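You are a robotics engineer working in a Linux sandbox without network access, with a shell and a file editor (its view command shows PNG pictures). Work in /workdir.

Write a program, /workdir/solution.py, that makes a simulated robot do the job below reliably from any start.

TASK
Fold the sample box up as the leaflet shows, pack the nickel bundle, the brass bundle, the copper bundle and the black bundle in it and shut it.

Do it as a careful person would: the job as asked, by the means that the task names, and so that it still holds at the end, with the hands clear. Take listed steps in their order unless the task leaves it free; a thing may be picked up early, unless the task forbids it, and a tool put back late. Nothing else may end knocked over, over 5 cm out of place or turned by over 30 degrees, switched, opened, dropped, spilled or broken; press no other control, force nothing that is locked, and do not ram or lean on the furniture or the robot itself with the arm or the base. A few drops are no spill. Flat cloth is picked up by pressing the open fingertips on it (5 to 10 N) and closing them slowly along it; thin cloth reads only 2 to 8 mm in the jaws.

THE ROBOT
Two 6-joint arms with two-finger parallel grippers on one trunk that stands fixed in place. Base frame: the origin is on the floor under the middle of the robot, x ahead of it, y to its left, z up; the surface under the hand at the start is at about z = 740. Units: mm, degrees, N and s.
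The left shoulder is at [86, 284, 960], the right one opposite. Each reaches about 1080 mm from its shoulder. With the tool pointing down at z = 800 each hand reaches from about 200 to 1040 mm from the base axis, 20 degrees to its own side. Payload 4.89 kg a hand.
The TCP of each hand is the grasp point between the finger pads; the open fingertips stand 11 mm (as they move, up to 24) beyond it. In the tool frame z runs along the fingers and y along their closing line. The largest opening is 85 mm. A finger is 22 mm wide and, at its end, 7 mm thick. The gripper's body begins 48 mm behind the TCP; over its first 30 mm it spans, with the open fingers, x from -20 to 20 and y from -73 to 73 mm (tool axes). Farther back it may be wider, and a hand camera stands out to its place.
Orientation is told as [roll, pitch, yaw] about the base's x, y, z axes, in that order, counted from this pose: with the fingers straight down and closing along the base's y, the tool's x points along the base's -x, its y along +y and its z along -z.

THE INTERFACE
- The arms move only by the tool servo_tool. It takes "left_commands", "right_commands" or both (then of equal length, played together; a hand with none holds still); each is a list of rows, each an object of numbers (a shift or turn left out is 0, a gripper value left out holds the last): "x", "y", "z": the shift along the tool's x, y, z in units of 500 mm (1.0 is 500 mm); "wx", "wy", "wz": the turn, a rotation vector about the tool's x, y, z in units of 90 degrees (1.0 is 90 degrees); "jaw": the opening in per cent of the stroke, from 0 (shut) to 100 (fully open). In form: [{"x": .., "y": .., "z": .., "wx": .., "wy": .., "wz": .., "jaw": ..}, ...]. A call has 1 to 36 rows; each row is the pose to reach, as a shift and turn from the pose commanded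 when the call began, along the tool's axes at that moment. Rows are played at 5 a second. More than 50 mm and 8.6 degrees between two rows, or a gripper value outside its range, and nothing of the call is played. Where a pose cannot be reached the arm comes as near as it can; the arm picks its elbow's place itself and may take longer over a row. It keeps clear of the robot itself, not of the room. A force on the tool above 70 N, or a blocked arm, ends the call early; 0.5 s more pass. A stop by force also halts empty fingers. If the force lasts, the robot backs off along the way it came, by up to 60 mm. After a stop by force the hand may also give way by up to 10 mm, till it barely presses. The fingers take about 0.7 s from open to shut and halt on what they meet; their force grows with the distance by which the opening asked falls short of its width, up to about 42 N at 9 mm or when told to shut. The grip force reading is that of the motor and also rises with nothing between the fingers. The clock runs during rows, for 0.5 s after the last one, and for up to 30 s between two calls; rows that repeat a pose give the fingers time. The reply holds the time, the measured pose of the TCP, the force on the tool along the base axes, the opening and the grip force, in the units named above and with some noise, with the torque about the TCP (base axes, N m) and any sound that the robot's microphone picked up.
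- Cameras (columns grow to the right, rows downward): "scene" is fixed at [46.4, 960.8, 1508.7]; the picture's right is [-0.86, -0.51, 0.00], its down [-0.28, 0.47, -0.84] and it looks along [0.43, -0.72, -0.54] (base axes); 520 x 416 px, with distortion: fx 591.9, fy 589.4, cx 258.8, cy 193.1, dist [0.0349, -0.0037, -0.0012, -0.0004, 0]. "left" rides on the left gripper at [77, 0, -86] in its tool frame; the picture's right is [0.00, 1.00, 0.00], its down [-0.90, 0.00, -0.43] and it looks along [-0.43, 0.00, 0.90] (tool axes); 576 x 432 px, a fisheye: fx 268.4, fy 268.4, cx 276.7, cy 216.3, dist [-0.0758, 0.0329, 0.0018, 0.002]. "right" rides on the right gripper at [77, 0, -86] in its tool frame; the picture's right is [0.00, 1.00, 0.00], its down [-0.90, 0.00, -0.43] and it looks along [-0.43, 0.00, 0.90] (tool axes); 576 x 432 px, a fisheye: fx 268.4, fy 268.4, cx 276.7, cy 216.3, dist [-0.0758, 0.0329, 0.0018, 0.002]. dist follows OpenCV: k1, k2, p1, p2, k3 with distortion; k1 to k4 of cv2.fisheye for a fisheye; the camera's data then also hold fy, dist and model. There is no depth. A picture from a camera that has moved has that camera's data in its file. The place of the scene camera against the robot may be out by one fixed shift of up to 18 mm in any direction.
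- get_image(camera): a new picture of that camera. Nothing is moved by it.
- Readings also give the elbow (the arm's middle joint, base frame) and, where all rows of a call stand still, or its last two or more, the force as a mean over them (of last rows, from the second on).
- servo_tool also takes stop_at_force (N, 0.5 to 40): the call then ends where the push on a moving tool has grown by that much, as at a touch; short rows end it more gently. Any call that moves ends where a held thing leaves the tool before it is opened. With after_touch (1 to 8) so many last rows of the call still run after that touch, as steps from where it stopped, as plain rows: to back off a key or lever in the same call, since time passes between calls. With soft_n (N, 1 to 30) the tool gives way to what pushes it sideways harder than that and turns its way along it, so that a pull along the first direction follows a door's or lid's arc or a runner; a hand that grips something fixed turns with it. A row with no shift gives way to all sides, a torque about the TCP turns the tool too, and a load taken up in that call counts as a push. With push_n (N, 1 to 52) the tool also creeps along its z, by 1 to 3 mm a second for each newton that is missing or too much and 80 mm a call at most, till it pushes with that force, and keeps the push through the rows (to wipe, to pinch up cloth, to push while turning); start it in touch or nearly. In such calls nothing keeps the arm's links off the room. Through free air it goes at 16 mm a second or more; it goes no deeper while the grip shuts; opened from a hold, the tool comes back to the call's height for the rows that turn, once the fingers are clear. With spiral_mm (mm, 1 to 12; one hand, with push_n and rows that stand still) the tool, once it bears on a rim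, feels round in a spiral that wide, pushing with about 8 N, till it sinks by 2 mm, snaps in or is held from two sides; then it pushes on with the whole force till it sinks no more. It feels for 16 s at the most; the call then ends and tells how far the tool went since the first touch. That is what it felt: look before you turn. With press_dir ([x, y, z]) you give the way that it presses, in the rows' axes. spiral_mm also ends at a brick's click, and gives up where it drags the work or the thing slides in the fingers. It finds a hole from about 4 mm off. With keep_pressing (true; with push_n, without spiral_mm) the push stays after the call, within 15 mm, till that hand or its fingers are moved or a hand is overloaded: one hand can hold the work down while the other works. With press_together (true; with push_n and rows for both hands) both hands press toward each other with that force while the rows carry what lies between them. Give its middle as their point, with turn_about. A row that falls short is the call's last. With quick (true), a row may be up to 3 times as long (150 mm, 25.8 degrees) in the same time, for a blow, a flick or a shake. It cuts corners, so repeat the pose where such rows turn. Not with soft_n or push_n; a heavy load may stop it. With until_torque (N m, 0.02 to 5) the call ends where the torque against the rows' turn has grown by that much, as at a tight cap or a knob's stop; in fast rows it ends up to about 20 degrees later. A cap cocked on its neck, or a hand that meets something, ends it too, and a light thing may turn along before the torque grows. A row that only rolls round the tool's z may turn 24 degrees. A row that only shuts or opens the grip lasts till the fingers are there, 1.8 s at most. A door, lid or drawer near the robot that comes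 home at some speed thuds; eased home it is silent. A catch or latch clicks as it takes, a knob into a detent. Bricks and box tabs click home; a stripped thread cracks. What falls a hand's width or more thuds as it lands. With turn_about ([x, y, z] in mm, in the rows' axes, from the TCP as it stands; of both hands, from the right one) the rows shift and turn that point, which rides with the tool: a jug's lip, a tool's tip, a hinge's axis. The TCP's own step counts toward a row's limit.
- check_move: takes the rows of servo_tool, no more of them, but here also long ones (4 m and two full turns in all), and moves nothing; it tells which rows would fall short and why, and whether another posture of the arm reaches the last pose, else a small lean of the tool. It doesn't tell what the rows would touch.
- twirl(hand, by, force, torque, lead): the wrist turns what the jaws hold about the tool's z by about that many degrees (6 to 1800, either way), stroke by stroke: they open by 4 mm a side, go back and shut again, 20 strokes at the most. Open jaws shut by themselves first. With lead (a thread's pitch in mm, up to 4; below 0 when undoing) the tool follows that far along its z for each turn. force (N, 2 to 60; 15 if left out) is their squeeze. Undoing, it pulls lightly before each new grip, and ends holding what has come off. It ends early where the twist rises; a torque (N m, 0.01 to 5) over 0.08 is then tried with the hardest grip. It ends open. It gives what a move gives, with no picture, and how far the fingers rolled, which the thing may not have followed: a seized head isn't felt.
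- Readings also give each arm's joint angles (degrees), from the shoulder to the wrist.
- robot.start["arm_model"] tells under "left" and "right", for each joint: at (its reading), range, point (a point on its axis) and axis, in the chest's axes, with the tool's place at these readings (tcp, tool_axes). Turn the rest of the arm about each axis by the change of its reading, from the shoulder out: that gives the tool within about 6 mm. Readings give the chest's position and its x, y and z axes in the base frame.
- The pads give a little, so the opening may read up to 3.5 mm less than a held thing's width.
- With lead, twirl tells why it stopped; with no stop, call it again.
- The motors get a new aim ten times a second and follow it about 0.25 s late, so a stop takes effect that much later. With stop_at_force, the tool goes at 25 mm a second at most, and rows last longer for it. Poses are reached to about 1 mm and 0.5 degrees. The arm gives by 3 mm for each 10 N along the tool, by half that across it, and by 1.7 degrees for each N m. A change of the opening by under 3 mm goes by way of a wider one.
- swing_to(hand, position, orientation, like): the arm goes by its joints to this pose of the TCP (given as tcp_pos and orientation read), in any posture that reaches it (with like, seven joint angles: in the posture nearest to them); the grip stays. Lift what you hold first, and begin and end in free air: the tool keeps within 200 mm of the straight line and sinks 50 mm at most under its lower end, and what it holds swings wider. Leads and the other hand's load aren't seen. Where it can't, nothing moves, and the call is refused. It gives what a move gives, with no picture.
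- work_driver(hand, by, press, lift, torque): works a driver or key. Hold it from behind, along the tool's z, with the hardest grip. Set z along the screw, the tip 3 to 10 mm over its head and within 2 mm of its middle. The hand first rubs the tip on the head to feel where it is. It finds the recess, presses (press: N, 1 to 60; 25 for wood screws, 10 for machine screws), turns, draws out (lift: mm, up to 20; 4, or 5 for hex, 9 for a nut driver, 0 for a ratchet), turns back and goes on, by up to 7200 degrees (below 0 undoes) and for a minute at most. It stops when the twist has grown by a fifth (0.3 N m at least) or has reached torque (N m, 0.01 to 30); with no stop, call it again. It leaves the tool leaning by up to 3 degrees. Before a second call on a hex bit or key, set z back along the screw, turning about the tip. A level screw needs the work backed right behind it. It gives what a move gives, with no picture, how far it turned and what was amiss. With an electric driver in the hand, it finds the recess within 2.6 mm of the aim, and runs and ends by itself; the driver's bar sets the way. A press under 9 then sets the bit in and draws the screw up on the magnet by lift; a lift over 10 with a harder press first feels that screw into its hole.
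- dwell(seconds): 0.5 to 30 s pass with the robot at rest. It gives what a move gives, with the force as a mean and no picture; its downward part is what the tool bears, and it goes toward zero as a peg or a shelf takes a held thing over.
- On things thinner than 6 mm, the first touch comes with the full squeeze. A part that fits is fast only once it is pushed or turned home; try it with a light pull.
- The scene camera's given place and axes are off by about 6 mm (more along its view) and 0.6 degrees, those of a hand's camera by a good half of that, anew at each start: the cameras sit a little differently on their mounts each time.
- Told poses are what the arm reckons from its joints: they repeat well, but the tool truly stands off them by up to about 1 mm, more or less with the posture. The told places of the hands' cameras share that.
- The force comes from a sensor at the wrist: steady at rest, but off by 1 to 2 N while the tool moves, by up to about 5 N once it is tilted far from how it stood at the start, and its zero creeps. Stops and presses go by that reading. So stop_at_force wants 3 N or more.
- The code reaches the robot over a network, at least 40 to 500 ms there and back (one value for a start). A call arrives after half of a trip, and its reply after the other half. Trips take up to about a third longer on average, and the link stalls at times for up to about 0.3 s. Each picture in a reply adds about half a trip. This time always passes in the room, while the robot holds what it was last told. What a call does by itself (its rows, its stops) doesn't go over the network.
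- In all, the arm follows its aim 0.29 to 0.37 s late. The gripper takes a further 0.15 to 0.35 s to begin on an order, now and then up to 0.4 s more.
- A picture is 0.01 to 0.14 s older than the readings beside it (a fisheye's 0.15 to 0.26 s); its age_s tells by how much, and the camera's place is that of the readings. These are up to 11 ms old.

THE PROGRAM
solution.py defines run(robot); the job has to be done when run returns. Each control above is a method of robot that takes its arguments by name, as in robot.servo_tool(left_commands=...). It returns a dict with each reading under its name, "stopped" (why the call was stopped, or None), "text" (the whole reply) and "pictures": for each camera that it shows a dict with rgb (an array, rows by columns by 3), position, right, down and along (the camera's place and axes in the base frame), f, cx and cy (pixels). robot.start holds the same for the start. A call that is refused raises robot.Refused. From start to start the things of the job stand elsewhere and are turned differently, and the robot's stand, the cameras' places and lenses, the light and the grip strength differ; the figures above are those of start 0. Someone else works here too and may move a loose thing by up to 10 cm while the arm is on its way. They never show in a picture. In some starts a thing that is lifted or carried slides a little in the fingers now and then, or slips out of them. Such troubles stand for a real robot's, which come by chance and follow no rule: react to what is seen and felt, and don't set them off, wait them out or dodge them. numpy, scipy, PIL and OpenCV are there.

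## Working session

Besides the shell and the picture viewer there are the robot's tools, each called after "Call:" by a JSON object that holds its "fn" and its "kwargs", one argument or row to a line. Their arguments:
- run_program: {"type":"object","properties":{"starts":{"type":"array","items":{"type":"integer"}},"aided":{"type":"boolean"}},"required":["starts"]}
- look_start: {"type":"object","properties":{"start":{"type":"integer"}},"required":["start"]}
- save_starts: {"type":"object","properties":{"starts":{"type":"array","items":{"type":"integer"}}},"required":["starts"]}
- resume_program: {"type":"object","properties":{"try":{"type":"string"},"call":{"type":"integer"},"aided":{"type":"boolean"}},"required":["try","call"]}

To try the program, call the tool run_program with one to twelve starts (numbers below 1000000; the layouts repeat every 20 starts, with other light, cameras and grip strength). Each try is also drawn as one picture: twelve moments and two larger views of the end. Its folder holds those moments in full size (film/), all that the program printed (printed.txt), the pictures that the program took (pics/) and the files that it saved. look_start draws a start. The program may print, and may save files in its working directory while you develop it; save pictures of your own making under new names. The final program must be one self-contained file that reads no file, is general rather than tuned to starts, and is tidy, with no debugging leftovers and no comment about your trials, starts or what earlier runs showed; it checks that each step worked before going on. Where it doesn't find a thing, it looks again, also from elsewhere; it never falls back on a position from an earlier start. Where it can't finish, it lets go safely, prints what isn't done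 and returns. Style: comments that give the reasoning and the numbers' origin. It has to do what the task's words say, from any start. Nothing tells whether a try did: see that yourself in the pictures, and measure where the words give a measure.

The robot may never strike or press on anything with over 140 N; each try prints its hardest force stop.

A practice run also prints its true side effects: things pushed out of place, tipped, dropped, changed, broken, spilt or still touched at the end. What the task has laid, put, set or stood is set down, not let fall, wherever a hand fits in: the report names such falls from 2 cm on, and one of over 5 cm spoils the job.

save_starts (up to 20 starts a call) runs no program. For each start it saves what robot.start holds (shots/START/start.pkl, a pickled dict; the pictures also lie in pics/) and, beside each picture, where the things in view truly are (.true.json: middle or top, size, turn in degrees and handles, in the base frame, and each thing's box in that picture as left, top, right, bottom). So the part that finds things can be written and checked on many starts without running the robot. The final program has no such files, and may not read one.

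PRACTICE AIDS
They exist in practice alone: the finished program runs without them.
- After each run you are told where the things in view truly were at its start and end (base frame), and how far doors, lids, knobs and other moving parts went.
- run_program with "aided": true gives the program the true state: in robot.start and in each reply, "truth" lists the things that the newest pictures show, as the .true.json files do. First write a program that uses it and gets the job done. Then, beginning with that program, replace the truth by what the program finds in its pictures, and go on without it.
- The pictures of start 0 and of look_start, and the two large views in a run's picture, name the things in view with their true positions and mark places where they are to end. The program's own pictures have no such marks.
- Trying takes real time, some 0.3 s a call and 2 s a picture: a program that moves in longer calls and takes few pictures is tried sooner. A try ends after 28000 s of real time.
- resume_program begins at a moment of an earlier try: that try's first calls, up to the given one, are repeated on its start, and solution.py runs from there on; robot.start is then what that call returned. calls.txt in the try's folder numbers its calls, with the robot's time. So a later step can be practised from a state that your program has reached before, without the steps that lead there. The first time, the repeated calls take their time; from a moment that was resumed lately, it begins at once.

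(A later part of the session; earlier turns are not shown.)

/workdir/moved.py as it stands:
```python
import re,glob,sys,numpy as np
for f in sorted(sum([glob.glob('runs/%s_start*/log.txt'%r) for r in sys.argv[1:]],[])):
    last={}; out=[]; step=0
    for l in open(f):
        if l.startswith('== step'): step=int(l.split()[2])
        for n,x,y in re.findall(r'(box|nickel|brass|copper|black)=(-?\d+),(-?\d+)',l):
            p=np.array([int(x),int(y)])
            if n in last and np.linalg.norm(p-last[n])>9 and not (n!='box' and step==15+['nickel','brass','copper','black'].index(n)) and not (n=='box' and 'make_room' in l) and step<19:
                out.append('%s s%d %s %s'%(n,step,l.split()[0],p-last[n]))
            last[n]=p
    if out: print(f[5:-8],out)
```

Call:
{"fn": "run_program", "kwargs": {
  "starts": [40,41,42,43,44,45,46,47,55,56,57,54],
  "aided": true
}}

```text
start 40: the program ran to its end; ended at 832 s after 361 calls; force stops 0; side effects: none; picture: runs/038_start40/film.png
truly, at the start (base frame, mm): sample box middle [458.0, -19.0, 741.0], turned -35.0 degrees; nickel bundle middle [695.0, 134.0, 749.0], turned 13.0 degrees; sample box inside top [459.0, -18.0, 743.0], turned -35.0 degrees; brass bundle middle [644.0, 275.0, 749.0], turned -3.0 degrees; copper bundle middle [718.0, -100.0, 749.0], turned 3.0 degrees; black bundle middle [636.0, -118.0, 749.0], turned -45.0 degrees; sample box lid flap middle [607.0, 191.0, 741.0], turned to 0.0 degrees (shut 90.0, open 0.0); sample box right side middle [538.0, -76.0, 741.0], turned to 0.0 degrees (shut 90.0, open 0.0); sample box right front ear middle [484.0, -151.0, 741.0], turned to -0.0 degrees (shut 90.0, open 0.0); sample box lid middle [560.0, 125.0, 741.0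], turned to 0.0 degrees (shut 90.0, open 0.0); sample box left lid wing middle [490.0, 178.0, 741.0], turned to 0.0 degrees (shut 90.0, open 0.0); sample box right back ear middle [590.0, -2.0, 741.0], turned to 0.0 degrees (shut 90.0, open 0.0); sample box right lid wing middle [633.0, 76.0, 741.0], turned to 0.0 degrees (shut 90.0, open 0.0); green tray middle [760.0, -460.0, 755.0], turned -90.0 degrees; box leaflet middle [871.0, 31.0, 873.0], turned -95.0 degrees; sample box back wall middle [511.0, 55.0, 741.0], turned to -0.0 degrees (shut 90.0, open 0.0)
truly, at the end (base frame, mm): sample box middle [466.0, -23.0, 741.0], turned -24.0 degrees; sample box inside top [467.0, -21.0, 743.0], turned -24.0 degrees; yellow cloth middle [482.0, -542.0, 756.0], its own corners [[497.0, -382.0, 741.0], [476.0, -466.0, 741.0], [385.0, -656.0, 741.0], [559.0, -548.0, 741.0]], 36% lying open
truly, parts that move: sample box lid flap turns from 90 (shut) to 0 (open) degrees: 0 at the start, 0 to 107.5 on the way, 86.2 at the end; sample box right side turns from 90 (shut) to 0 (open) degrees: 0 at the start, 0 to 134.7 on the way, 89.4 at the end; sample box right front ear turns from 90 (shut) to 0 (open) degrees: -0 at the start, -0.9 to 156.2 on the way, 89.5 at the end; sample box lid turns from 90 (shut) to 0 (open) degrees: 0 at the start, -0.2 to 93.6 on the way, 93.6 at the end; sample box left lid wing turns from 90 (shut) to 0 (open) degrees: 0 at the start, 0 to 164.5 on the way, 96.3 at the end; sample box right back ear turns from 90 (shut) to 0 (open) degrees: 0 at the start, -0.9 to 152.5 on the way, 89.4 at the end; sample box right lid wing turns from 90 (shut) to 0 (open) degrees: 0 at the start, 0 to 163.3 on the way, 90.2 at the end; sample box back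 wall turns from 90 (shut) to 0 (open) degrees: -0 at the start, -1.3 to 90.6 on the way, 88.5 at the end

start 41: the program ran to its end; ended at 850 s after 345 calls; force stops 0; side effects: none; picture: runs/038_start41/film.png
truly, at the start (base frame, mm): sample box middle [464.0, -105.0, 741.0], turned -21.0 degrees; nickel bundle middle [689.0, 156.0, 749.0], turned 87.0 degrees; sample box inside top [464.0, -103.0, 743.0], turned -21.0 degrees; brass bundle middle [673.0, 67.0, 749.0], turned 37.0 degrees; copper bundle middle [654.0, -177.0, 749.0], turned 77.0 degrees; black bundle middle [631.0, -284.0, 749.0], turned -102.0 degrees; sample box lid flap middle [555.0, 136.0, 741.0], turned to 0.0 degrees (shut 90.0, open 0.0); sample box right front ear middle [523.0, -226.0, 741.0], turned to -0.0 degrees (shut 90.0, open 0.0); sample box right lid wing middle [609.0, 32.0, 741.0], turned to 0.0 degrees (shut 90.0, open 0.0); sample box lid middle [526.0, 60.0, 741.0], turned to 0.0 degrees (shut 90.0, open 0.0); green tray middle [760.0, -510.0, 755.0], turned -90.0 degrees; yellow cloth middle [482.0, -592.0, 756.0], its own corners [[498.0, -432.0, 741.0], [476.0, -516.0, 741.0], [385.0, -706.0, 741.0], [560.0, -598.0, 741.0]], 36% lying open; sample box left lid wing middle [445.0, 94.0, 741.0], turned to 0.0 degrees (shut 90.0, open 0.0); sample box inner wall middle [414.0, -236.0, 741.0], turned to 0.0 degrees (shut 90.0, open 0.0); sample box wall top middle [423.0, -213.0, 741.0], turned to -0.0 degrees (shut 90.0, open 0.0); sample box right side middle [556.0, -139.0, 741.0], turned to 0.0 degrees (shut 90.0, open 0.0)
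truly, at the end (base frame, mm): sample box middle [469.0, -108.0, 741.0], turned -5.0 degrees; nickel bundle middle [511.0, -115.0, 752.0], turned 174.0 degrees; sample box inside top [469.0, -107.0, 743.0], turned -5.0 degrees; brass bundle middle [673.0, 67.0, 749.0], turned 37.0 degrees; copper bundle middle [654.0, -177.0, 749.0], turned 77.0 degrees; black bundle middle [631.0, -284.0, 749.0], turned -102.0 degrees; yellow cloth middle [482.0, -592.0, 756.0], its own corners [[498.0, -432.0, 741.0], [476.0, -516.0, 741.0], [385.0, -706.0, 741.0], [560.0, -598.0, 741.0]], 36% lying open; sample box wall top middle [463.0, -174.0, 785.0], turned to 85.8 degrees (shut 90.0, open 0.0); sample box front wall middle [462.0, -177.0, 763.0], turned to 89.3 degrees (shut 90.0, open 0.0); sample box inner wall middle [463.0, -170.0, 764.0], turned to 93.2 degrees (shut 90.0, open 0.0)
truly, parts that move: sample box lid flap turns from 90 (shut) to 0 (open) degrees: 0 at the start, 0 to 96.8 on the way, 50.4 at the end; sample box right front ear turns from 90 (shut) to 0 (open) degrees: -0 at the start, -1.1 to 156.3 on the way, 89.5 at the end; sample box right lid wing turns from 90 (shut) to 0 (open) degrees: 0 at the start, 0 to 163 on the way, 90.5 at the end; sample box lid turns from 90 (shut) to 0 (open) degrees: 0 at the start, -0.3 to 24.2 on the way, 10 at the end; sample box left lid wing turns from 90 (shut) to 0 (open) degrees: 0 at the start, 0 to 164.2 on the way, 96.2 at the end; sample box inner wall turns from 90 (shut) to 0 (open) degrees: 0 at the start, 0 to 148.3 on the way, 93.2 at the end; sample box wall top turns from 90 (shut) to 0 (open) degrees: -0 at the start, -0 to 88.4 on the way, 85.8 at the end; sample box right side turns from 90 (shut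) to 0 (open) degrees: 0 at the start, 0 to 134.8 on the way, 88.8 at the end

start 42: the program ran to its end; ended at 786 s after 326 calls; force stops 0; side effects: none; picture: runs/038_start42/film.png
truly, at the start (base frame, mm): sample box middle [441.0, 4.0, 741.0], turned 176.0 degrees; nickel bundle middle [536.0, 225.0, 749.0], turned -155.0 degrees; sample box inside top [441.0, 3.0, 743.0], turned 176.0 degrees; brass bundle middle [590.0, 110.0, 749.0], turned -145.0 degrees; copper bundle middle [600.0, -64.0, 749.0], turned 160.0 degrees; black bundle middle [555.0, -167.0, 749.0], turned 28.0 degrees; sample box left lid wing middle [515.0, -181.0, 741.0], turned to 0.0 degrees (shut 90.0, open 0.0); sample box left back ear middle [532.0, -93.0, 741.0], turned to 0.0 degrees (shut 90.0, open 0.0); sample box lid middle [427.0, -171.0, 741.0], turned to 0.0 degrees (shut 90.0, open 0.0); sample box back wall middle [434.0, -86.0, 741.0], turned to -0.0 degrees (shut 90.0, open 0.0); sample box lid flap middle [421.0, -252.0, 741.0], turned to 0.0 degrees (shut 90.0, open 0.0); sample box left side middle [539.0, -3.0, 741.0], turned to 0.0 degrees (shut 90.0, open 0.0); sample box right lid wing middle [339.0, -167.0, 741.0], turned to 0.0 degrees (shut 90.0, open 0.0); box leaflet middle [778.0, -35.0, 873.0], turned -88.0 degrees; sample box left front ear middle [546.0, 89.0, 741.0], turned to -0.0 degrees (shut 90.0, open 0.0); sample box right back ear middle [336.0, -78.0, 741.0], turned to 0.0 degrees (shut 90.0, open 0.0)
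truly, at the end (base frame, mm): sample box middle [410.0, 24.0, 741.0], turned 172.0 degrees; nickel bundle middle [467.0, 18.0, 752.0], turned 176.0 degrees; sample box inside top [410.0, 22.0, 743.0], turned 172.0 degrees; brass bundle middle [430.0, 23.0, 752.0], turned 175.0 degrees; copper bundle middle [365.0, 31.0, 752.0], turned -9.0 degrees; black bundle middle [397.0, 27.0, 752.0], turned -8.0 degrees; yellow cloth middle [382.0, -542.0, 756.0], its own corners [[397.0, -382.0, 741.0], [376.0, -466.0, 741.0], [285.0, -656.0, 741.0], [459.0, -548.0, 741.0]], 36% lying open; green tray middle [660.0, -460.0, 755.0], turned -90.0 degrees
truly, parts that move: sample box left lid wing turns from 90 (shut) to 0 (open) degrees: 0 at the start, 0 to 164.3 on the way, 90.3 at the end; sample box left back ear turns from 90 (shut) to 0 (open) degrees: 0 at the start, -1.8 to 153.3 on the way, 89.3 at the end; sample box lid turns from 90 (shut) to 0 (open) degrees: 0 at the start, -1 to 95.6 on the way, 95.6 at the end; sample box back wall turns from 90 (shut) to 0 (open) degrees: -0 at the start, -1.6 to 90.7 on the way, 87.3 at the end; sample box lid flap turns from 90 (shut) to 0 (open) degrees: 0 at the start, 0 to 106.5 on the way, 83.9 at the end; sample box left side turns from 90 (shut) to 0 (open) degrees: 0 at the start, 0 to 135.2 on the way, 89.8 at the end; sample box right lid wing turns from 90 (shut) to 0 (open) degrees: 0 at the start, 0 to 163.1 on the way, 95.7 at the end; sample box left front ear turns from 90 (shut) to 0 (open) degrees: -0 at the start, -1.9 to 156 on the way, 89.6 at the end

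start 43: the program ran to its end; ended at 885 s after 362 calls; force stops 0; side effects: none; picture: runs/038_start43/film.png
truly, at the start (base frame, mm): sample box middle [343.0, 58.0, 741.0], turned 8.0 degrees; nickel bundle middle [507.0, 214.0, 749.0], turned -140.0 degrees; sample box inside top [343.0, 60.0, 743.0], turned 8.0 degrees; brass bundle middle [538.0, -18.0, 749.0], turned 57.0 degrees; copper bundle middle [554.0, -268.0, 749.0], turned -124.0 degrees; black bundle middle [496.0, -168.0, 749.0], turned -22.0 degrees; box leaflet middle [747.0, 39.0, 873.0], turned -97.0 degrees; green tray middle [660.0, -460.0, 755.0], turned -90.0 degrees; sample box right back ear middle [427.0, 161.0, 741.0], turned to 0.0 degrees (shut 90.0, open 0.0); sample box right side middle [440.0, 72.0, 741.0], turned to -0.0 degrees (shut 90.0, open 0.0); sample box right lid wing middle [404.0, 248.0, 741.0], turned to 0.0 degrees (shut 90.0, open 0.0); sample box right front ear middle [453.0, -20.0, 741.0], turned to -0.0 degrees (shut 90.0, open 0.0); yellow cloth middle [382.0, -542.0, 756.0], its own corners [[397.0, -382.0, 741.0], [376.0, -466.0, 741.0], [285.0, -656.0, 741.0], [459.0, -548.0, 741.0]], 36% lying open; sample box inner wall middle [363.0, -81.0, 741.0], turned to 0.0 degrees (shut 90.0, open 0.0); sample box back wall middle [330.0, 148.0, 741.0], turned to 0.0 degrees (shut 90.0, open 0.0); sample box lid middle [317.0, 232.0, 741.0], turned to 0.0 degrees (shut 90.0, open 0.0)
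truly, at the end (base frame, mm): sample box inside top [324.0, -22.0, 743.0], turned -21.0 degrees; yellow cloth middle [382.0, -542.0, 756.0], its own corners [[397.0, -382.0, 741.0], [376.0, -466.0, 741.0], [285.0, -656.0, 741.0], [459.0, -548.0, 741.0]], 36% lying open; green tray middle [660.0, -460.0, 755.0], turned -90.0 degrees
truly, parts that move: sample box right back ear turns from 90 (shut) to 0 (open) degrees: 0 at the start, -0.3 to 154.4 on the way, 89.5 at the end; sample box right side turns from 90 (shut) to 0 (open) degrees: -0 at the start, -0 to 134.3 on the way, 89.3 at the end; sample box right lid wing turns from 90 (shut) to 0 (open) degrees: 0 at the start, 0 to 165.2 on the way, 89.7 at the end; sample box right front ear turns from 90 (shut) to 0 (open) degrees: -0 at the start, -0.4 to 153.9 on the way, 89.5 at the end; sample box inner wall turns from 90 (shut) to 0 (open) degrees: 0 at the start, 0 to 148.8 on the way, 100 at the end; sample box back wall turns from 90 (shut) to 0 (open) degrees: 0 at the start, -0.7 to 90.6 on the way, 89 at the end; sample box lid turns from 90 (shut) to 0 (open) degrees: 0 at the start, -0.2 to 93.1 on the way, 93.1 at the end; sample box lid flap turns from 90 (shut) to 0 (open) degrees: 0 at the start, 0 to 108 on the way, 86.8 at the end

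start 44: the program ran to its end; ended at 731 s after 323 calls; force stops 0; side effects: none; picture: runs/038_start44/film.png
truly, at the start (base frame, mm): sample box middle [363.0, 173.0, 741.0], turned 177.0 degrees; nickel bundle middle [571.0, 245.0, 749.0], turned 24.0 degrees; sample box inside top [363.0, 171.0, 743.0], turned 177.0 degrees; brass bundle middle [544.0, 133.0, 749.0], turned -30.0 degrees; copper bundle middle [531.0, -67.0, 749.0], turned -25.0 degrees; black bundle middle [585.0, -39.0, 749.0], turned -178.0 degrees; box leaflet middle [734.0, 85.0, 873.0], turned -86.0 degrees; sample box left front ear middle [466.0, 260.0, 741.0], turned to -0.0 degrees (shut 90.0, open 0.0); sample box inner wall middle [371.0, 313.0, 741.0], turned to 0.0 degrees (shut 90.0, open 0.0); sample box wall top middle [369.0, 288.0, 741.0], turned to -0.0 degrees (shut 90.0, open 0.0); sample box left lid wing middle [441.0, -11.0, 741.0], turned to 0.0 degrees (shut 90.0, open 0.0); sample box front wall middle [368.0, 264.0, 741.0], turned to -0.0 degrees (shut 90.0, open 0.0); sample box left back ear middle [456.0, 77.0, 741.0], turned to 0.0 degrees (shut 90.0, open 0.0); sample box left side middle [461.0, 167.0, 741.0], turned to 0.0 degrees (shut 90.0, open 0.0); sample box lid flap middle [349.0, -84.0, 741.0], turned to 0.0 degrees (shut 90.0, open 0.0); sample box lid middle [353.0, -3.0, 741.0], turned to -0.0 degrees (shut 90.0, open 0.0)
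truly, at the end (base frame, mm): sample box middle [374.0, 155.0, 741.0], turned 172.0 degrees; nickel bundle middle [429.0, 148.0, 752.0], turned -9.0 degrees; sample box inside top [374.0, 153.0, 743.0], turned 172.0 degrees; brass bundle middle [394.0, 154.0, 752.0], turned 173.0 degrees; copper bundle middle [328.0, 162.0, 752.0], turned 168.0 degrees; black bundle middle [361.0, 159.0, 752.0], turned 172.0 degrees; yellow cloth middle [382.0, -492.0, 756.0], its own corners [[397.0, -332.0, 741.0], [376.0, -416.0, 741.0], [285.0, -606.0, 741.0], [459.0, -498.0, 741.0]], 36% lying open; sample box wall top middle [383.0, 220.0, 785.0], turned to 78.8 degrees (shut 90.0, open 0.0); sample box front wall middle [384.0, 223.0, 763.0], turned to 89.5 degrees (shut 90.0, open 0.0); sample box inner wall middle [383.0, 216.0, 764.0], turned to 100.2 degrees (shut 90.0, open 0.0); sample box lid flap middle [382.0, 212.0, 763.0], turned to 86.9 degrees (shut 90.0, open 0.0); green tray middle [660.0, -410.0, 755.0], turned -90.0 degrees; sample box lid middle [374.0, 149.0, 782.0], turned to 92.9 degrees (shut 90.0, open 0.0)
truly, parts that move: sample box left front ear turns from 90 (shut) to 0 (open) degrees: -0 at the start, -1 to 155.6 on the way, 89.5 at the end; sample box inner wall turns from 90 (shut) to 0 (open) degrees: 0 at the start, 0 to 144.7 on the way, 100.2 at the end; sample box wall top turns from 90 (shut) to 0 (open) degrees: -0 at the start, -0 to 82 on the way, 78.8 at the end; sample box left lid wing turns from 90 (shut) to 0 (open) degrees: 0 at the start, 0 to 164.6 on the way, 90.3 at the end; sample box front wall turns from 90 (shut) to 0 (open) degrees: -0 at the start, -0.1 to 90.7 on the way, 89.5 at the end; sample box left back ear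 turns from 90 (shut) to 0 (open) degrees: 0 at the start, -1 to 151.6 on the way, 89.5 at the end; sample box left side turns from 90 (shut) to 0 (open) degrees: 0 at the start, 0 to 134.7 on the way, 89.3 at the end; sample box lid flap turns from 90 (shut) to 0 (open) degrees: 0 at the start, 0 to 105.5 on the way, 86.9 at the end

start 45: the program ran to its end; ended at 711 s after 322 calls; force stops 0; side effects: none; picture: runs/038_start45/film.png
truly, at the start (base frame, mm): sample box middle [342.0, 21.0, 741.0], turned 159.0 degrees; nickel bundle middle [520.0, 228.0, 749.0], turned -73.0 degrees; sample box inside top [342.0, 19.0, 743.0], turned 159.0 degrees; brass bundle middle [549.0, 56.0, 749.0], turned 57.0 degrees; copper bundle middle [545.0, -91.0, 749.0], turned -178.0 degrees; black bundle middle [524.0, -238.0, 749.0], turned -126.0 degrees; green tray middle [660.0, -460.0, 755.0], turned -90.0 degrees; box leaflet middle [761.0, -27.0, 873.0], turned -74.0 degrees; sample box inner wall middle [393.0, 152.0, 741.0], turned to 0.0 degrees (shut 90.0, open 0.0); sample box left front ear middle [467.0, 72.0, 741.0], turned to -0.0 degrees (shut 90.0, open 0.0); sample box wall top middle [384.0, 129.0, 741.0], turned to -0.0 degrees (shut 90.0, open 0.0); sample box front wall middle [375.0, 106.0, 741.0], turned to -0.0 degrees (shut 90.0, open 0.0); sample box left lid wing middle [359.0, -178.0, 741.0], turned to 0.0 degrees (shut 90.0, open 0.0); sample box left back ear middle [401.0, -99.0, 741.0], turned to 0.0 degrees (shut 90.0, open 0.0); sample box right front ear middle [285.0, 143.0, 741.0], turned to -0.0 degrees (shut 90.0, open 0.0); sample box left side middle [434.0, -15.0, 741.0], turned to 0.0 degrees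 (shut 90.0, open 0.0)
truly, at the end (base frame, mm): sample box middle [358.0, 18.0, 741.0], turned -173.0 degrees; nickel bundle middle [401.0, 21.0, 752.0], turned -173.0 degrees; sample box inside top [358.0, 16.0, 743.0], turned -173.0 degrees; brass bundle middle [381.0, 20.0, 752.0], turned 11.0 degrees; copper bundle middle [308.0, 13.0, 752.0], turned -177.0 degrees; black bundle middle [344.0, 15.0, 752.0], turned -173.0 degrees; yellow cloth middle [382.0, -542.0, 756.0], its own corners [[397.0, -382.0, 741.0], [376.0, -466.0, 741.0], [285.0, -656.0, 741.0], [459.0, -548.0, 741.0]], 36% lying open; green tray middle [660.0, -460.0, 755.0], turned -90.0 degrees
truly, parts that move: sample box inner wall turns from 90 (shut) to 0 (open) degrees: 0 at the start, 0 to 145.6 on the way, 100.5 at the end; sample box left front ear turns from 90 (shut) to 0 (open) degrees: -0 at the start, -1.7 to 155.6 on the way, 89.5 at the end; sample box wall top turns from 90 (shut) to 0 (open) degrees: -0 at the start, -0 to 81.3 on the way, 78.3 at the end; sample box front wall turns from 90 (shut) to 0 (open) degrees: -0 at the start, -0.1 to 90.7 on the way, 89.5 at the end; sample box left lid wing turns from 90 (shut) to 0 (open) degrees: 0 at the start, 0 to 163.6 on the way, 90.3 at the end; sample box left back ear turns from 90 (shut) to 0 (open) degrees: 0 at the start, -1.7 to 152.7 on the way, 89.5 at the end; sample box right front ear turns from 90 (shut) to 0 (open) degrees: -0 at the start, -0.5 to 154.2 on the way, 89.5 at the end; sample box left side turns from 90 (shut) to 0 (open) degrees: 0 at the start, 0 to 135.1 on the way, 89.5 at the end

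start 46: the program ran to its end; ended at 792 s after 324 calls; force stops 0; side effects: none; picture: runs/038_start46/film.png
truly, at the start (base frame, mm): sample box middle [383.0, -55.0, 741.0], turned 179.0 degrees; nickel bundle middle [600.0, 192.0, 749.0], turned 63.0 degrees; sample box inside top [383.0, -56.0, 743.0], turned 179.0 degrees; brass bundle middle [575.0, 21.0, 749.0], turned 100.0 degrees; copper bundle middle [580.0, -63.0, 749.0], turned 95.0 degrees; black bundle middle [545.0, -246.0, 749.0], turned -124.0 degrees; green tray middle [660.0, -510.0, 755.0], turned -90.0 degrees; box leaflet middle [768.0, -40.0, 873.0], turned -87.0 degrees; sample box left front ear middle [483.0, 37.0, 741.0], turned to -0.0 degrees (shut 90.0, open 0.0); sample box left lid wing middle [469.0, -235.0, 741.0], turned to 0.0 degrees (shut 90.0, open 0.0); sample box left back ear middle [480.0, -146.0, 741.0], turned to 0.0 degrees (shut 90.0, open 0.0); sample box left side middle [482.0, -56.0, 741.0], turned to 0.0 degrees (shut 90.0, open 0.0); sample box inner wall middle [385.0, 86.0, 741.0], turned to 0.0 degrees (shut 90.0, open 0.0); sample box lid flap middle [380.0, -312.0, 741.0], turned to 0.0 degrees (shut 90.0, open 0.0); sample box wall top middle [385.0, 61.0, 741.0], turned to -0.0 degrees (shut 90.0, open 0.0); sample box front wall middle [385.0, 36.0, 741.0], turned to -0.0 degrees (shut 90.0, open 0.0)
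truly, at the end (base frame, mm): sample box middle [373.0, 20.0, 741.0], turned -178.0 degrees; nickel bundle middle [429.0, 23.0, 752.0], turned 5.0 degrees; sample box inside top [373.0, 18.0, 743.0], turned -178.0 degrees; brass bundle middle [398.0, 22.0, 752.0], turned 4.0 degrees; copper bundle middle [323.0, 22.0, 752.0], turned -1.0 degrees; black bundle middle [361.0, 19.0, 752.0], turned -178.0 degrees; yellow cloth middle [382.0, -592.0, 756.0], its own corners [[398.0, -432.0, 741.0], [376.0, -516.0, 741.0], [285.0, -706.0, 741.0], [460.0, -598.0, 741.0]], 36% lying open; green tray middle [660.0, -510.0, 755.0], turned -90.0 degrees
truly, parts that move: sample box left front ear turns from 90 (shut) to 0 (open) degrees: -0 at the start, -1 to 154.1 on the way, 89.6 at the end; sample box left lid wing turns from 90 (shut) to 0 (open) degrees: 0 at the start, 0 to 165.3 on the way, 90.5 at the end; sample box left back ear turns from 90 (shut) to 0 (open) degrees: 0 at the start, -1 to 153.2 on the way, 89.5 at the end; sample box left side turns from 90 (shut) to 0 (open) degrees: 0 at the start, 0 to 134.7 on the way, 89.3 at the end; sample box inner wall turns from 90 (shut) to 0 (open) degrees: 0 at the start, 0 to 150.9 on the way, 101.9 at the end; sample box lid flap turns from 90 (shut) to 0 (open) degrees: 0 at the start, 0 to 111.5 on the way, 87 at the end; sample box wall top turns from 90 (shut) to 0 (open) degrees: -0 at the start, -0 to 79.7 on the way, 76.9 at the end; sample box front wall turns from 90 (shut) to 0 (open) degrees: -0 at the start, -0.2 to 90.7 on the way, 89.5 at the end

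start 47: the program ran to its end; ended at 664 s after 293 calls; force stops 0; side effects: none; picture: runs/038_start47/film.png
truly, at the start (base frame, mm): sample box middle [463.0, 38.0, 741.0], turned -174.0 degrees; nickel bundle middle [704.0, 108.0, 749.0], turned -179.0 degrees; sample box inside top [464.0, 36.0, 743.0], turned -174.0 degrees; brass bundle middle [687.0, -34.0, 749.0], turned -136.0 degrees; copper bundle middle [636.0, -275.0, 749.0], turned -148.0 degrees; black bundle middle [665.0, -164.0, 749.0], turned -178.0 degrees; sample box lid flap middle [489.0, -218.0, 741.0], turned to 0.0 degrees (shut 90.0, open 0.0); sample box left front ear middle [552.0, 140.0, 741.0], turned to -0.0 degrees (shut 90.0, open 0.0); sample box left lid wing middle [569.0, -131.0, 741.0], turned to 0.0 degrees (shut 90.0, open 0.0); sample box inner wall middle [449.0, 178.0, 741.0], turned to 0.0 degrees (shut 90.0, open 0.0); sample box lid middle [481.0, -137.0, 741.0], turned to -0.0 degrees (shut 90.0, open 0.0); sample box wall top middle [452.0, 153.0, 741.0], turned to -0.0 degrees (shut 90.0, open 0.0); sample box front wall middle [454.0, 128.0, 741.0], turned to -0.0 degrees (shut 90.0, open 0.0); sample box left side middle [561.0, 48.0, 741.0], turned to 0.0 degrees (shut 90.0, open 0.0); yellow cloth middle [482.0, -592.0, 756.0], its own corners [[498.0, -432.0, 741.0], [476.0, -516.0, 741.0], [385.0, -706.0, 741.0], [560.0, -598.0, 741.0]], 36% lying open; sample box right lid wing middle [394.0, -149.0, 741.0], turned to 0.0 degrees (shut 90.0, open 0.0)
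truly, at the end (base frame, mm): sample box middle [469.0, 41.0, 741.0], turned -172.0 degrees; nickel bundle middle [521.0, 47.0, 752.0], turned -173.0 degrees; sample box inside top [469.0, 39.0, 743.0], turned -172.0 degrees; brass bundle middle [488.0, 44.0, 752.0], turned -171.0 degrees; copper bundle middle [421.0, 36.0, 752.0], turned -175.0 degrees; black bundle middle [455.0, 40.0, 752.0], turned -172.0 degrees; yellow cloth middle [482.0, -592.0, 756.0], its own corners [[498.0, -432.0, 741.0], [476.0, -516.0, 741.0], [385.0, -706.0, 741.0], [560.0, -598.0, 741.0]], 36% lying open
truly, parts that move: sample box lid flap turns from 90 (shut) to 0 (open) degrees: 0 at the start, 0 to 107.4 on the way, 88 at the end; sample box left front ear turns from 90 (shut) to 0 (open) degrees: -0 at the start, -0.6 to 153.1 on the way, 89.5 at the end; sample box left lid wing turns from 90 (shut) to 0 (open) degrees: 0 at the start, 0 to 162.8 on the way, 90.2 at the end; sample box inner wall turns from 90 (shut) to 0 (open) degrees: 0 at the start, 0 to 146.6 on the way, 99.8 at the end; sample box lid turns from 90 (shut) to 0 (open) degrees: -0 at the start, -3.6 to 92.2 on the way, 92.2 at the end; sample box wall top turns from 90 (shut) to 0 (open) degrees: -0 at the start, -0 to 82.2 on the way, 79.1 at the end; sample box front wall turns from 90 (shut) to 0 (open) degrees: -0 at the start, -0.1 to 90.7 on the way, 89.4 at the end; sample box left side turns from 90 (shut) to 0 (open) degrees: 0 at the start, 0 to 134.4 on the way, 89.2 at the end

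start 55: the program ran to its end; ended at 661 s after 303 calls; force stops 0; side effects: none; picture: runs/038_start55/film.png
truly, at the start (base frame, mm): sample box middle [365.0, -40.0, 741.0], turned 157.0 degrees; nickel bundle middle [596.0, 188.0, 749.0], turned -13.0 degrees; sample box inside top [364.0, -42.0, 743.0], turned 157.0 degrees; brass bundle middle [565.0, 80.0, 749.0], turned 87.0 degrees; copper bundle middle [619.0, 1.0, 749.0], turned -18.0 degrees; black bundle middle [540.0, -181.0, 749.0], turned 23.0 degrees; sample box left back ear middle [420.0, -161.0, 741.0], turned to 0.0 degrees (shut 90.0, open 0.0); sample box left side middle [455.0, -79.0, 741.0], turned to 0.0 degrees (shut 90.0, open 0.0); sample box left lid wing middle [376.0, -239.0, 741.0], turned to 0.0 degrees (shut 90.0, open 0.0); box leaflet middle [780.0, -44.0, 873.0], turned -85.0 degrees; sample box left front ear middle [492.0, 7.0, 741.0], turned to -0.0 degrees (shut 90.0, open 0.0); sample box back wall middle [329.0, -123.0, 741.0], turned to -0.0 degrees (shut 90.0, open 0.0); sample box inner wall middle [420.0, 89.0, 741.0], turned to 0.0 degrees (shut 90.0, open 0.0); sample box lid middle [296.0, -202.0, 741.0], turned to 0.0 degrees (shut 90.0, open 0.0); sample box wall top middle [411.0, 66.0, 741.0], turned to 0.0 degrees (shut 90.0, open 0.0); sample box front wall middle [401.0, 43.0, 741.0], turned to -0.0 degrees (shut 90.0, open 0.0)
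truly, at the end (base frame, mm): sample box middle [382.0, 32.0, 741.0], turned 175.0 degrees; nickel bundle middle [432.0, 29.0, 752.0], turned -1.0 degrees; sample box inside top [381.0, 31.0, 743.0], turned 175.0 degrees; brass bundle middle [404.0, 31.0, 752.0], turned -3.0 degrees; copper bundle middle [329.0, 38.0, 752.0], turned -7.0 degrees; black bundle middle [366.0, 33.0, 752.0], turned -5.0 degrees; yellow cloth middle [382.0, -542.0, 756.0], its own corners [[397.0, -382.0, 741.0], [376.0, -466.0, 741.0], [285.0, -656.0, 741.0], [459.0, -548.0, 741.0]], 36% lying open; green tray middle [660.0, -460.0, 755.0], turned -90.0 degrees
truly, parts that move: sample box left back ear turns from 90 (shut) to 0 (open) degrees: 0 at the start, -1.6 to 149.6 on the way, 89.5 at the end; sample box left side turns from 90 (shut) to 0 (open) degrees: 0 at the start, 0 to 135.1 on the way, 89.4 at the end; sample box left lid wing turns from 90 (shut) to 0 (open) degrees: 0 at the start, 0 to 161.2 on the way, 90.6 at the end; sample box left front ear turns from 90 (shut) to 0 (open) degrees: -0 at the start, -1.6 to 154.3 on the way, 89.5 at the end; sample box back wall turns from 90 (shut) to 0 (open) degrees: -0 at the start, -0.8 to 90.6 on the way, 89 at the end; sample box inner wall turns from 90 (shut) to 0 (open) degrees: 0 at the start, 0 to 148.7 on the way, 98.9 at the end; sample box lid turns from 90 (shut) to 0 (open) degrees: 0 at the start, -0.1 to 93.1 on the way, 93.1 at the end; sample box wall top turns from 90 (shut) to 0 (open) degrees: 0 at the start, 0 to 83 on the way, 80 at the end

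start 56: the program ran to its end; ended at 877 s after 325 calls; force stops 0; side effects: none; picture: runs/038_start56/film.png
truly, at the start (base frame, mm): sample box middle [411.0, 92.0, 741.0], turned 160.0 degrees; nickel bundle middle [607.0, 133.0, 749.0], turned 121.0 degrees; sample box inside top [410.0, 91.0, 743.0], turned 160.0 degrees; brass bundle middle [584.0, -4.0, 749.0], turned -162.0 degrees; copper bundle middle [596.0, -103.0, 749.0], turned 77.0 degrees; black bundle middle [565.0, -206.0, 749.0], turned -170.0 degrees; sample box left front ear middle [535.0, 145.0, 741.0], turned to -0.0 degrees (shut 90.0, open 0.0); sample box inner wall middle [460.0, 224.0, 741.0], turned to 0.0 degrees (shut 90.0, open 0.0); sample box wall top middle [451.0, 201.0, 741.0], turned to -0.0 degrees (shut 90.0, open 0.0); box leaflet middle [776.0, -54.0, 873.0], turned -91.0 degrees; sample box front wall middle [443.0, 177.0, 741.0], turned to -0.0 degrees (shut 90.0, open 0.0); sample box left side middle [503.0, 58.0, 741.0], turned to 0.0 degrees (shut 90.0, open 0.0); sample box right front ear middle [352.0, 213.0, 741.0], turned to -0.0 degrees (shut 90.0, open 0.0); sample box left lid wing middle [431.0, -106.0, 741.0], turned to 0.0 degrees (shut 90.0, open 0.0); sample box left back ear middle [471.0, -26.0, 741.0], turned to 0.0 degrees (shut 90.0, open 0.0); green tray middle [710.0, -460.0, 755.0], turned -90.0 degrees
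truly, at the end (base frame, mm): sample box middle [403.0, 96.0, 741.0], turned 174.0 degrees; nickel bundle middle [446.0, 93.0, 752.0], turned -6.0 degrees; sample box inside top [402.0, 94.0, 743.0], turned 174.0 degrees; brass bundle middle [425.0, 93.0, 752.0], turned 175.0 degrees; copper bundle middle [353.0, 100.0, 752.0], turned -8.0 degrees; black bundle middle [390.0, 98.0, 752.0], turned 175.0 degrees; yellow cloth middle [432.0, -542.0, 756.0], its own corners [[447.0, -382.0, 741.0], [426.0, -466.0, 741.0], [335.0, -656.0, 741.0], [509.0, -548.0, 741.0]], 36% lying open; sample box wall top middle [409.0, 161.0, 785.0], turned to 77.1 degrees (shut 90.0, open 0.0); green tray middle [710.0, -460.0, 755.0], turned -90.0 degrees; sample box front wall middle [409.0, 165.0, 763.0], turned to 89.5 degrees (shut 90.0, open 0.0); sample box inner wall middle [409.0, 158.0, 765.0], turned to 101.7 degrees (shut 90.0, open 0.0)
truly, parts that move: sample box left front ear turns from 90 (shut) to 0 (open) degrees: -0 at the start, -1.5 to 153.3 on the way, 89.6 at the end; sample box inner wall turns from 90 (shut) to 0 (open) degrees: 0 at the start, 0 to 145.4 on the way, 101.7 at the end; sample box wall top turns from 90 (shut) to 0 (open) degrees: -0 at the start, -0 to 80 on the way, 77.1 at the end; sample box front wall turns from 90 (shut) to 0 (open) degrees: -0 at the start, -0.1 to 90.7 on the way, 89.5 at the end; sample box left side turns from 90 (shut) to 0 (open) degrees: 0 at the start, 0 to 135 on the way, 89.4 at the end; sample box right front ear turns from 90 (shut) to 0 (open) degrees: -0 at the start, -0.1 to 156.1 on the way, 89.6 at the end; sample box left lid wing turns from 90 (shut) to 0 (open) degrees: 0 at the start, 0 to 163.2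 on the way, 90.2 at the end; sample box left back ear turns from 90 (shut) to 0 (open) degrees: 0 at the start, -1.5 to 153.1 on the way, 89.4 at the end

start 57: the program ran to its end; ended at 719 s after 320 calls; force stops 0; side effects: none; picture: runs/038_start57/film.png
truly, at the start (base frame, mm): sample box middle [323.0, -87.0, 741.0], turned -174.0 degrees; nickel bundle middle [605.0, -73.0, 749.0], turned 166.0 degrees; sample box inside top [324.0, -89.0, 743.0], turned -174.0 degrees; brass bundle middle [496.0, 109.0, 749.0], turned 78.0 degrees; copper bundle middle [621.0, 100.0, 749.0], turned -34.0 degrees; black bundle middle [580.0, -174.0, 749.0], turned 116.0 degrees; sample box left lid wing middle [430.0, -256.0, 741.0], turned to 0.0 degrees (shut 90.0, open 0.0); sample box left back ear middle [430.0, -167.0, 741.0], turned to 0.0 degrees (shut 90.0, open 0.0); sample box lid flap middle [351.0, -343.0, 741.0], turned to 0.0 degrees (shut 90.0, open 0.0); sample box lid middle [342.0, -263.0, 741.0], turned to 0.0 degrees (shut 90.0, open 0.0); box leaflet middle [778.0, -93.0, 873.0], turned -90.0 degrees; sample box left front ear middle [411.0, 15.0, 741.0], turned to -0.0 degrees (shut 90.0, open 0.0); green tray middle [660.0, -510.0, 755.0], turned -90.0 degrees; sample box back wall middle [333.0, -178.0, 741.0], turned to 0.0 degrees (shut 90.0, open 0.0); sample box left side middle [421.0, -77.0, 741.0], turned to 0.0 degrees (shut 90.0, open 0.0); sample box inner wall middle [309.0, 52.0, 741.0], turned to 0.0 degrees (shut 90.0, open 0.0)
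truly, at the end (base frame, mm): sample box middle [323.0, -31.0, 741.0], turned -147.0 degrees; nickel bundle middle [366.0, -2.0, 752.0], turned -147.0 degrees; sample box inside top [324.0, -32.0, 743.0], turned -147.0 degrees; brass bundle middle [339.0, -20.0, 752.0], turned 33.0 degrees; copper bundle middle [283.0, -57.0, 752.0], turned -147.0 degrees; black bundle middle [312.0, -38.0, 752.0], turned 33.0 degrees; yellow cloth middle [382.0, -592.0, 756.0], its own corners [[398.0, -432.0, 741.0], [376.0, -516.0, 741.0], [285.0, -706.0, 741.0], [460.0, -598.0, 741.0]], 36% lying open; green tray middle [660.0, -510.0, 755.0], turned -90.0 degrees
truly, parts that move: sample box left lid wing turns from 90 (shut) to 0 (open) degrees: 0 at the start, 0 to 163.9 on the way, 90.3 at the end; sample box left back ear turns from 90 (shut) to 0 (open) degrees: 0 at the start, -0.5 to 153.9 on the way, 89.5 at the end; sample box lid flap turns from 90 (shut) to 0 (open) degrees: 0 at the start, 0 to 105.6 on the way, 84.6 at the end; sample box lid turns from 90 (shut) to 0 (open) degrees: 0 at the start, -1.3 to 95 on the way, 94.9 at the end; sample box left front ear turns from 90 (shut) to 0 (open) degrees: -0 at the start, -0.5 to 151.3 on the way, 89.5 at the end; sample box back wall turns from 90 (shut) to 0 (open) degrees: 0 at the start, -0.9 to 90.6 on the way, 87.2 at the end; sample box left side turns from 90 (shut) to 0 (open) degrees: 0 at the start, 0 to 134.4 on the way, 89.6 at the end; sample box inner wall turns from 90 (shut) to 0 (open) degrees: 0 at the start, 0 to 147.1 on the way, 99.7 at the end

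start 54: the program ran to its end; ended at 725 s after 312 calls; force stops 0; side effects: none; picture: runs/038_start54/film.png
truly, at the start (base frame, mm): sample box middle [409.0, 65.0, 741.0], turned -180.0 degrees; nickel bundle middle [597.0, 134.0, 749.0], turned 169.0 degrees; sample box inside top [409.0, 64.0, 743.0], turned -180.0 degrees; brass bundle middle [594.0, -41.0, 749.0], turned 129.0 degrees; copper bundle middle [669.0, -220.0, 749.0], turned 159.0 degrees; black bundle middle [597.0, -122.0, 749.0], turned 66.0 degrees; green tray middle [710.0, -510.0, 755.0], turned -90.0 degrees; sample box left front ear middle [507.0, 158.0, 741.0], turned to -0.0 degrees (shut 90.0, open 0.0); sample box lid flap middle [409.0, -192.0, 741.0], turned to 0.0 degrees (shut 90.0, open 0.0); sample box left lid wing middle [497.0, -114.0, 741.0], turned to 0.0 degrees (shut 90.0, open 0.0); sample box inner wall middle [409.0, 205.0, 741.0], turned to 0.0 degrees (shut 90.0, open 0.0); sample box wall top middle [409.0, 181.0, 741.0], turned to -0.0 degrees (shut 90.0, open 0.0); sample box front wall middle [409.0, 156.0, 741.0], turned to -0.0 degrees (shut 90.0, open 0.0); sample box left side middle [507.0, 65.0, 741.0], turned to 0.0 degrees (shut 90.0, open 0.0); yellow cloth middle [432.0, -592.0, 756.0], its own corners [[448.0, -432.0, 741.0], [426.0, -516.0, 741.0], [335.0, -706.0, 741.0], [510.0, -598.0, 741.0]], 36% lying open; sample box lid middle [409.0, -111.0, 741.0], turned to -0.0 degrees (shut 90.0, open 0.0)
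truly, at the end (base frame, mm): sample box middle [416.0, 64.0, 741.0], turned 176.0 degrees; nickel bundle middle [466.0, 61.0, 752.0], turned -180.0 degrees; sample box inside top [416.0, 62.0, 743.0], turned 176.0 degrees; brass bundle middle [436.0, 61.0, 752.0], turned -3.0 degrees; copper bundle middle [366.0, 66.0, 752.0], turned -6.0 degrees; black bundle middle [402.0, 64.0, 752.0], turned -3.0 degrees; yellow cloth middle [432.0, -592.0, 756.0], its own corners [[448.0, -432.0, 741.0], [426.0, -516.0, 741.0], [335.0, -706.0, 741.0], [510.0, -598.0, 741.0]], 36% lying open; green tray middle [710.0, -510.0, 755.0], turned -90.0 degrees
truly, parts that move: sample box left front ear turns from 90 (shut) to 0 (open) degrees: -0 at the start, -0.8 to 153.8 on the way, 89.6 at the end; sample box lid flap turns from 90 (shut) to 0 (open) degrees: 0 at the start, 0 to 105.5 on the way, 87.2 at the end; sample box left lid wing turns from 90 (shut) to 0 (open) degrees: 0 at the start, 0 to 164.5 on the way, 90.3 at the end; sample box inner wall turns from 90 (shut) to 0 (open) degrees: 0 at the start, 0 to 151.1 on the way, 101.4 at the end; sample box wall top turns from 90 (shut) to 0 (open) degrees: -0 at the start, -0 to 81.5 on the way, 77.8 at the end; sample box front wall turns from 90 (shut) to 0 (open) degrees: -0 at the start, -0.1 to 90.7 on the way, 89.5 at the end; sample box left side turns from 90 (shut) to 0 (open) degrees: 0 at the start, 0 to 134.6 on the way, 89.3 at the end; sample box lid turns from 90 (shut) to 0 (open) degrees: -0 at the start, -0.7 to 92.5 on the way, 92.5 at the end
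```

```bash
cd /workdir && ./S 038 | cut -c1-300; python moved.py 038
```

```text
--- runs/038_start40
2:   move [ 0.  0. 16.]
9: !! HITCH the tabs did not click into their slots
9:   move [0. 0. 0.]
10:   move [0. 0. 0.]
20: == DONE [832s/1695]
20: == end {'FRW': 89, 'WT': 80, 'IW': 99, 'BW': 88, 'LID': 94, 'FLAP': 86, 'NS': 89, 'NFE': 90, 'NBE': 89, 'NW': 96, 'FS': 89, 'FFE': 90, 'FBE': 89, 'FW': 90} [('ni', array([-48.8,  -5.8,  12. ])), ('br', array([-19.4,  -1.2,  12. ])), ('co', array([52.6, -1. , 12. ])), ('bl', array([16. , -2.4, 12
--- runs/038_start41
2:   move [ 0.  0. 12.]
10:   move [0. 0. 4.]
15: !! HITCH the nickel bundle does not lie in its row
15: !! HITCH the nickel bundle is not to be seen
15: !! HITCH the nickel bundle is not to be seen
15: !! HITCH the nickel bundle is not to be seen
15: !! FAILED pack the nickel bundle Hitch('the nickel bundle is not to be seen') 
15: == end {'FRW': 89, 'WT': 86, 'IW': 93, 'BW': 45, 'LID': 10, 'FLAP': 50, 'NS': 89, 'NFE': 90, 'NBE': 89, 'NW': 96, 'FS': 89, 'FFE': 90, 'FBE': 86, 'FW': 90} [('ni', array([-42.4,  -2.8,  12. ])), ('br', array([-183.9,  195.6,    9. ])), ('co', array([-191.2,  -49. ,    9. ])), ('bl', array([-179.
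--- runs/038_start42
2:   move [-24.  14.   8.]
10:   move [-12.   0. -12.]
20: == DONE [786s/1583]
20: == end {'FRW': 90, 'WT': 77, 'IW': 102, 'BW': 87, 'LID': 96, 'FLAP': 84, 'NS': 90, 'NFE': 90, 'NBE': 90, 'NW': 96, 'FS': 90, 'FFE': 90, 'FBE': 89, 'FW': 90} [('ni', array([-57.6,  -1.3,  12. ])), ('br', array([-20.2,  -1.3,  12. ])), ('co', array([45.3, -0.5, 12. ])), ('bl', array([13. , -0.9, 1
--- runs/038_start43
2:   move [0. 0. 0.]
10:   move [-24. -84. -28.]
16: !! HITCH the brass bundle does not lie in its row
16: !! HITCH the brass bundle is not to be seen
16: !! HITCH the brass bundle is not to be seen
20: == DONE [885s/1871]
20: == end {'FRW': 89, 'WT': 79, 'IW': 100, 'BW': 89, 'LID': 93, 'FLAP': 87, 'NS': 89, 'NFE': 90, 'NBE': 90, 'NW': 97, 'FS': 89, 'FFE': 90, 'FBE': 90, 'FW': 90} [('ni', array([-54. ,  -3.1,  12. ])), ('br', array([-22.2,  -1.6,  12. ])), ('co', array([54.7, -2.5, 12. ])), ('bl', array([15.1, -2.1, 1
--- runs/038_start44
2:   move [  0. -28. -32.]
10:   move [ 0.  0. 24.]
20: == DONE [731s/1565]
20: == end {'FRW': 90, 'WT': 79, 'IW': 100, 'BW': 89, 'LID': 93, 'FLAP': 87, 'NS': 89, 'NFE': 90, 'NBE': 90, 'NW': 96, 'FS': 89, 'FFE': 90, 'FBE': 90, 'FW': 90} [('ni', array([-54.3,  -2.3,  12. ])), ('br', array([-18.8,  -3.6,  12. ])), ('co', array([47.6, -2.6, 12. ])), ('bl', array([14.5, -4.1, 1
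--- runs/038_start45
2:   move [0. 0. 4.]
10:   move [12.  0. 24.]
20: == DONE [711s/1542]
20: == end {'FRW': 90, 'WT': 78, 'IW': 100, 'BW': 90, 'LID': 94, 'FLAP': 87, 'NS': 90, 'NFE': 90, 'NBE': 90, 'NW': 97, 'FS': 90, 'FFE': 90, 'FBE': 90, 'FW': 90} [('ni', array([-42. ,   1.2,  12. ])), ('br', array([-22.,   0.,  12.])), ('co', array([51.3, -1.1, 12. ])), ('bl', array([15.3,  0.9, 12. 
--- runs/038_start46
2:   move [-12.   0.   0.]
10:   move [ 0. 70.  0.]
20: == DONE [792s/1669]
20: == end {'FRW': 90, 'WT': 77, 'IW': 102, 'BW': 89, 'LID': 93, 'FLAP': 87, 'NS': 89, 'NFE': 90, 'NBE': 90, 'NW': 97, 'FS': 89, 'FFE': 90, 'FBE': 90, 'FW': 90} [('ni', array([-55.7,   0. ,  12. ])), ('br', array([-24.7,   0.1,  12. ])), ('co', array([50.3, -2.2, 12. ])), ('bl', array([12.4,  2. , 1
--- runs/038_start47
2:   move [0. 0. 0.]
10:   move [0. 0. 0.]
20: == DONE [664s/1354]
20: == end {'FRW': 89, 'WT': 79, 'IW': 100, 'BW': 90, 'LID': 92, 'FLAP': 88, 'NS': 89, 'NFE': 90, 'NBE': 90, 'NW': 96, 'FS': 89, 'FFE': 90, 'FBE': 90, 'FW': 90} [('ni', array([-53.1,   0.3,  12. ])), ('br', array([-20. ,  -1.2,  12. ])), ('co', array([47.5, -2.4, 12. ])), ('bl', array([13.3, -1.8, 1
--- runs/038_start54
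2:   move [0. 0. 0.]
10:   move [ 0.  0. -4.]
20: == DONE [725s/1466]
20: == end {'FRW': 90, 'WT': 78, 'IW': 101, 'BW': 90, 'LID': 92, 'FLAP': 87, 'NS': 89, 'NFE': 90, 'NBE': 90, 'NW': 98, 'FS': 89, 'FFE': 90, 'FBE': 90, 'FW': 90} [('ni', array([-48.4,  -1.4,  12. ])), ('br', array([-18.5,   0.7,  12. ])), ('co', array([51.7,  0.4, 12. ])), ('bl', array([15.7, -0. , 1
--- runs/038_start55
2:   move [0. 0. 0.]
10:   move [12. 70. 16.]
20: == DONE [661s/1457]
20: == end {'FRW': 89, 'WT': 80, 'IW': 99, 'BW': 89, 'LID': 93, 'FLAP': 87, 'NS': 89, 'NFE': 90, 'NBE': 90, 'NW': 96, 'FS': 89, 'FFE': 90, 'FBE': 90, 'FW': 91} [('ni', array([-48.7,  -3.4,  12. ])), ('br', array([-20.6,  -2.6,  12. ])), ('co', array([54.7, -2.2, 12. ])), ('bl', array([17.4, -0.9, 12
--- runs/038_start56
2:   move [-12.   0.   0.]
10:   move [ 0.  0. 12.]
20: == DONE [876s/1725]
20: == end {'FRW': 90, 'WT': 77, 'IW': 102, 'BW': 88, 'LID': 94, 'FLAP': 86, 'NS': 89, 'NFE': 90, 'NBE': 89, 'NW': 96, 'FS': 89, 'FFE': 90, 'FBE': 89, 'FW': 90} [('ni', array([-42.8,  -2.2,  12. ])), ('br', array([-21.9,  -0.1,  12. ])), ('co', array([50.4,  0.4, 12. ])), ('bl', array([13.4, -1.5, 1
--- runs/038_start57
2:   move [24. 14.  0.]
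10:   move [-24.  42.  24.]
20: == DONE [719s/1470]
20: == end {'FRW': 89, 'WT': 79, 'IW': 100, 'BW': 87, 'LID': 95, 'FLAP': 85, 'NS': 89, 'NFE': 90, 'NBE': 89, 'NW': 94, 'FS': 90, 'FFE': 90, 'FBE': 90, 'FW': 90} [('ni', array([-51.4,  -1.8,  12. ])), ('br', array([-18.9,  -0.9,  12. ])), ('co', array([48.2,  0.5, 12. ])), ('bl', array([13.5, -0.1, 1
038_start42 ['nickel s16 #275 [ 9 -2]']
038_start43 ['nickel s16 #249 [ 9 -3]']
```

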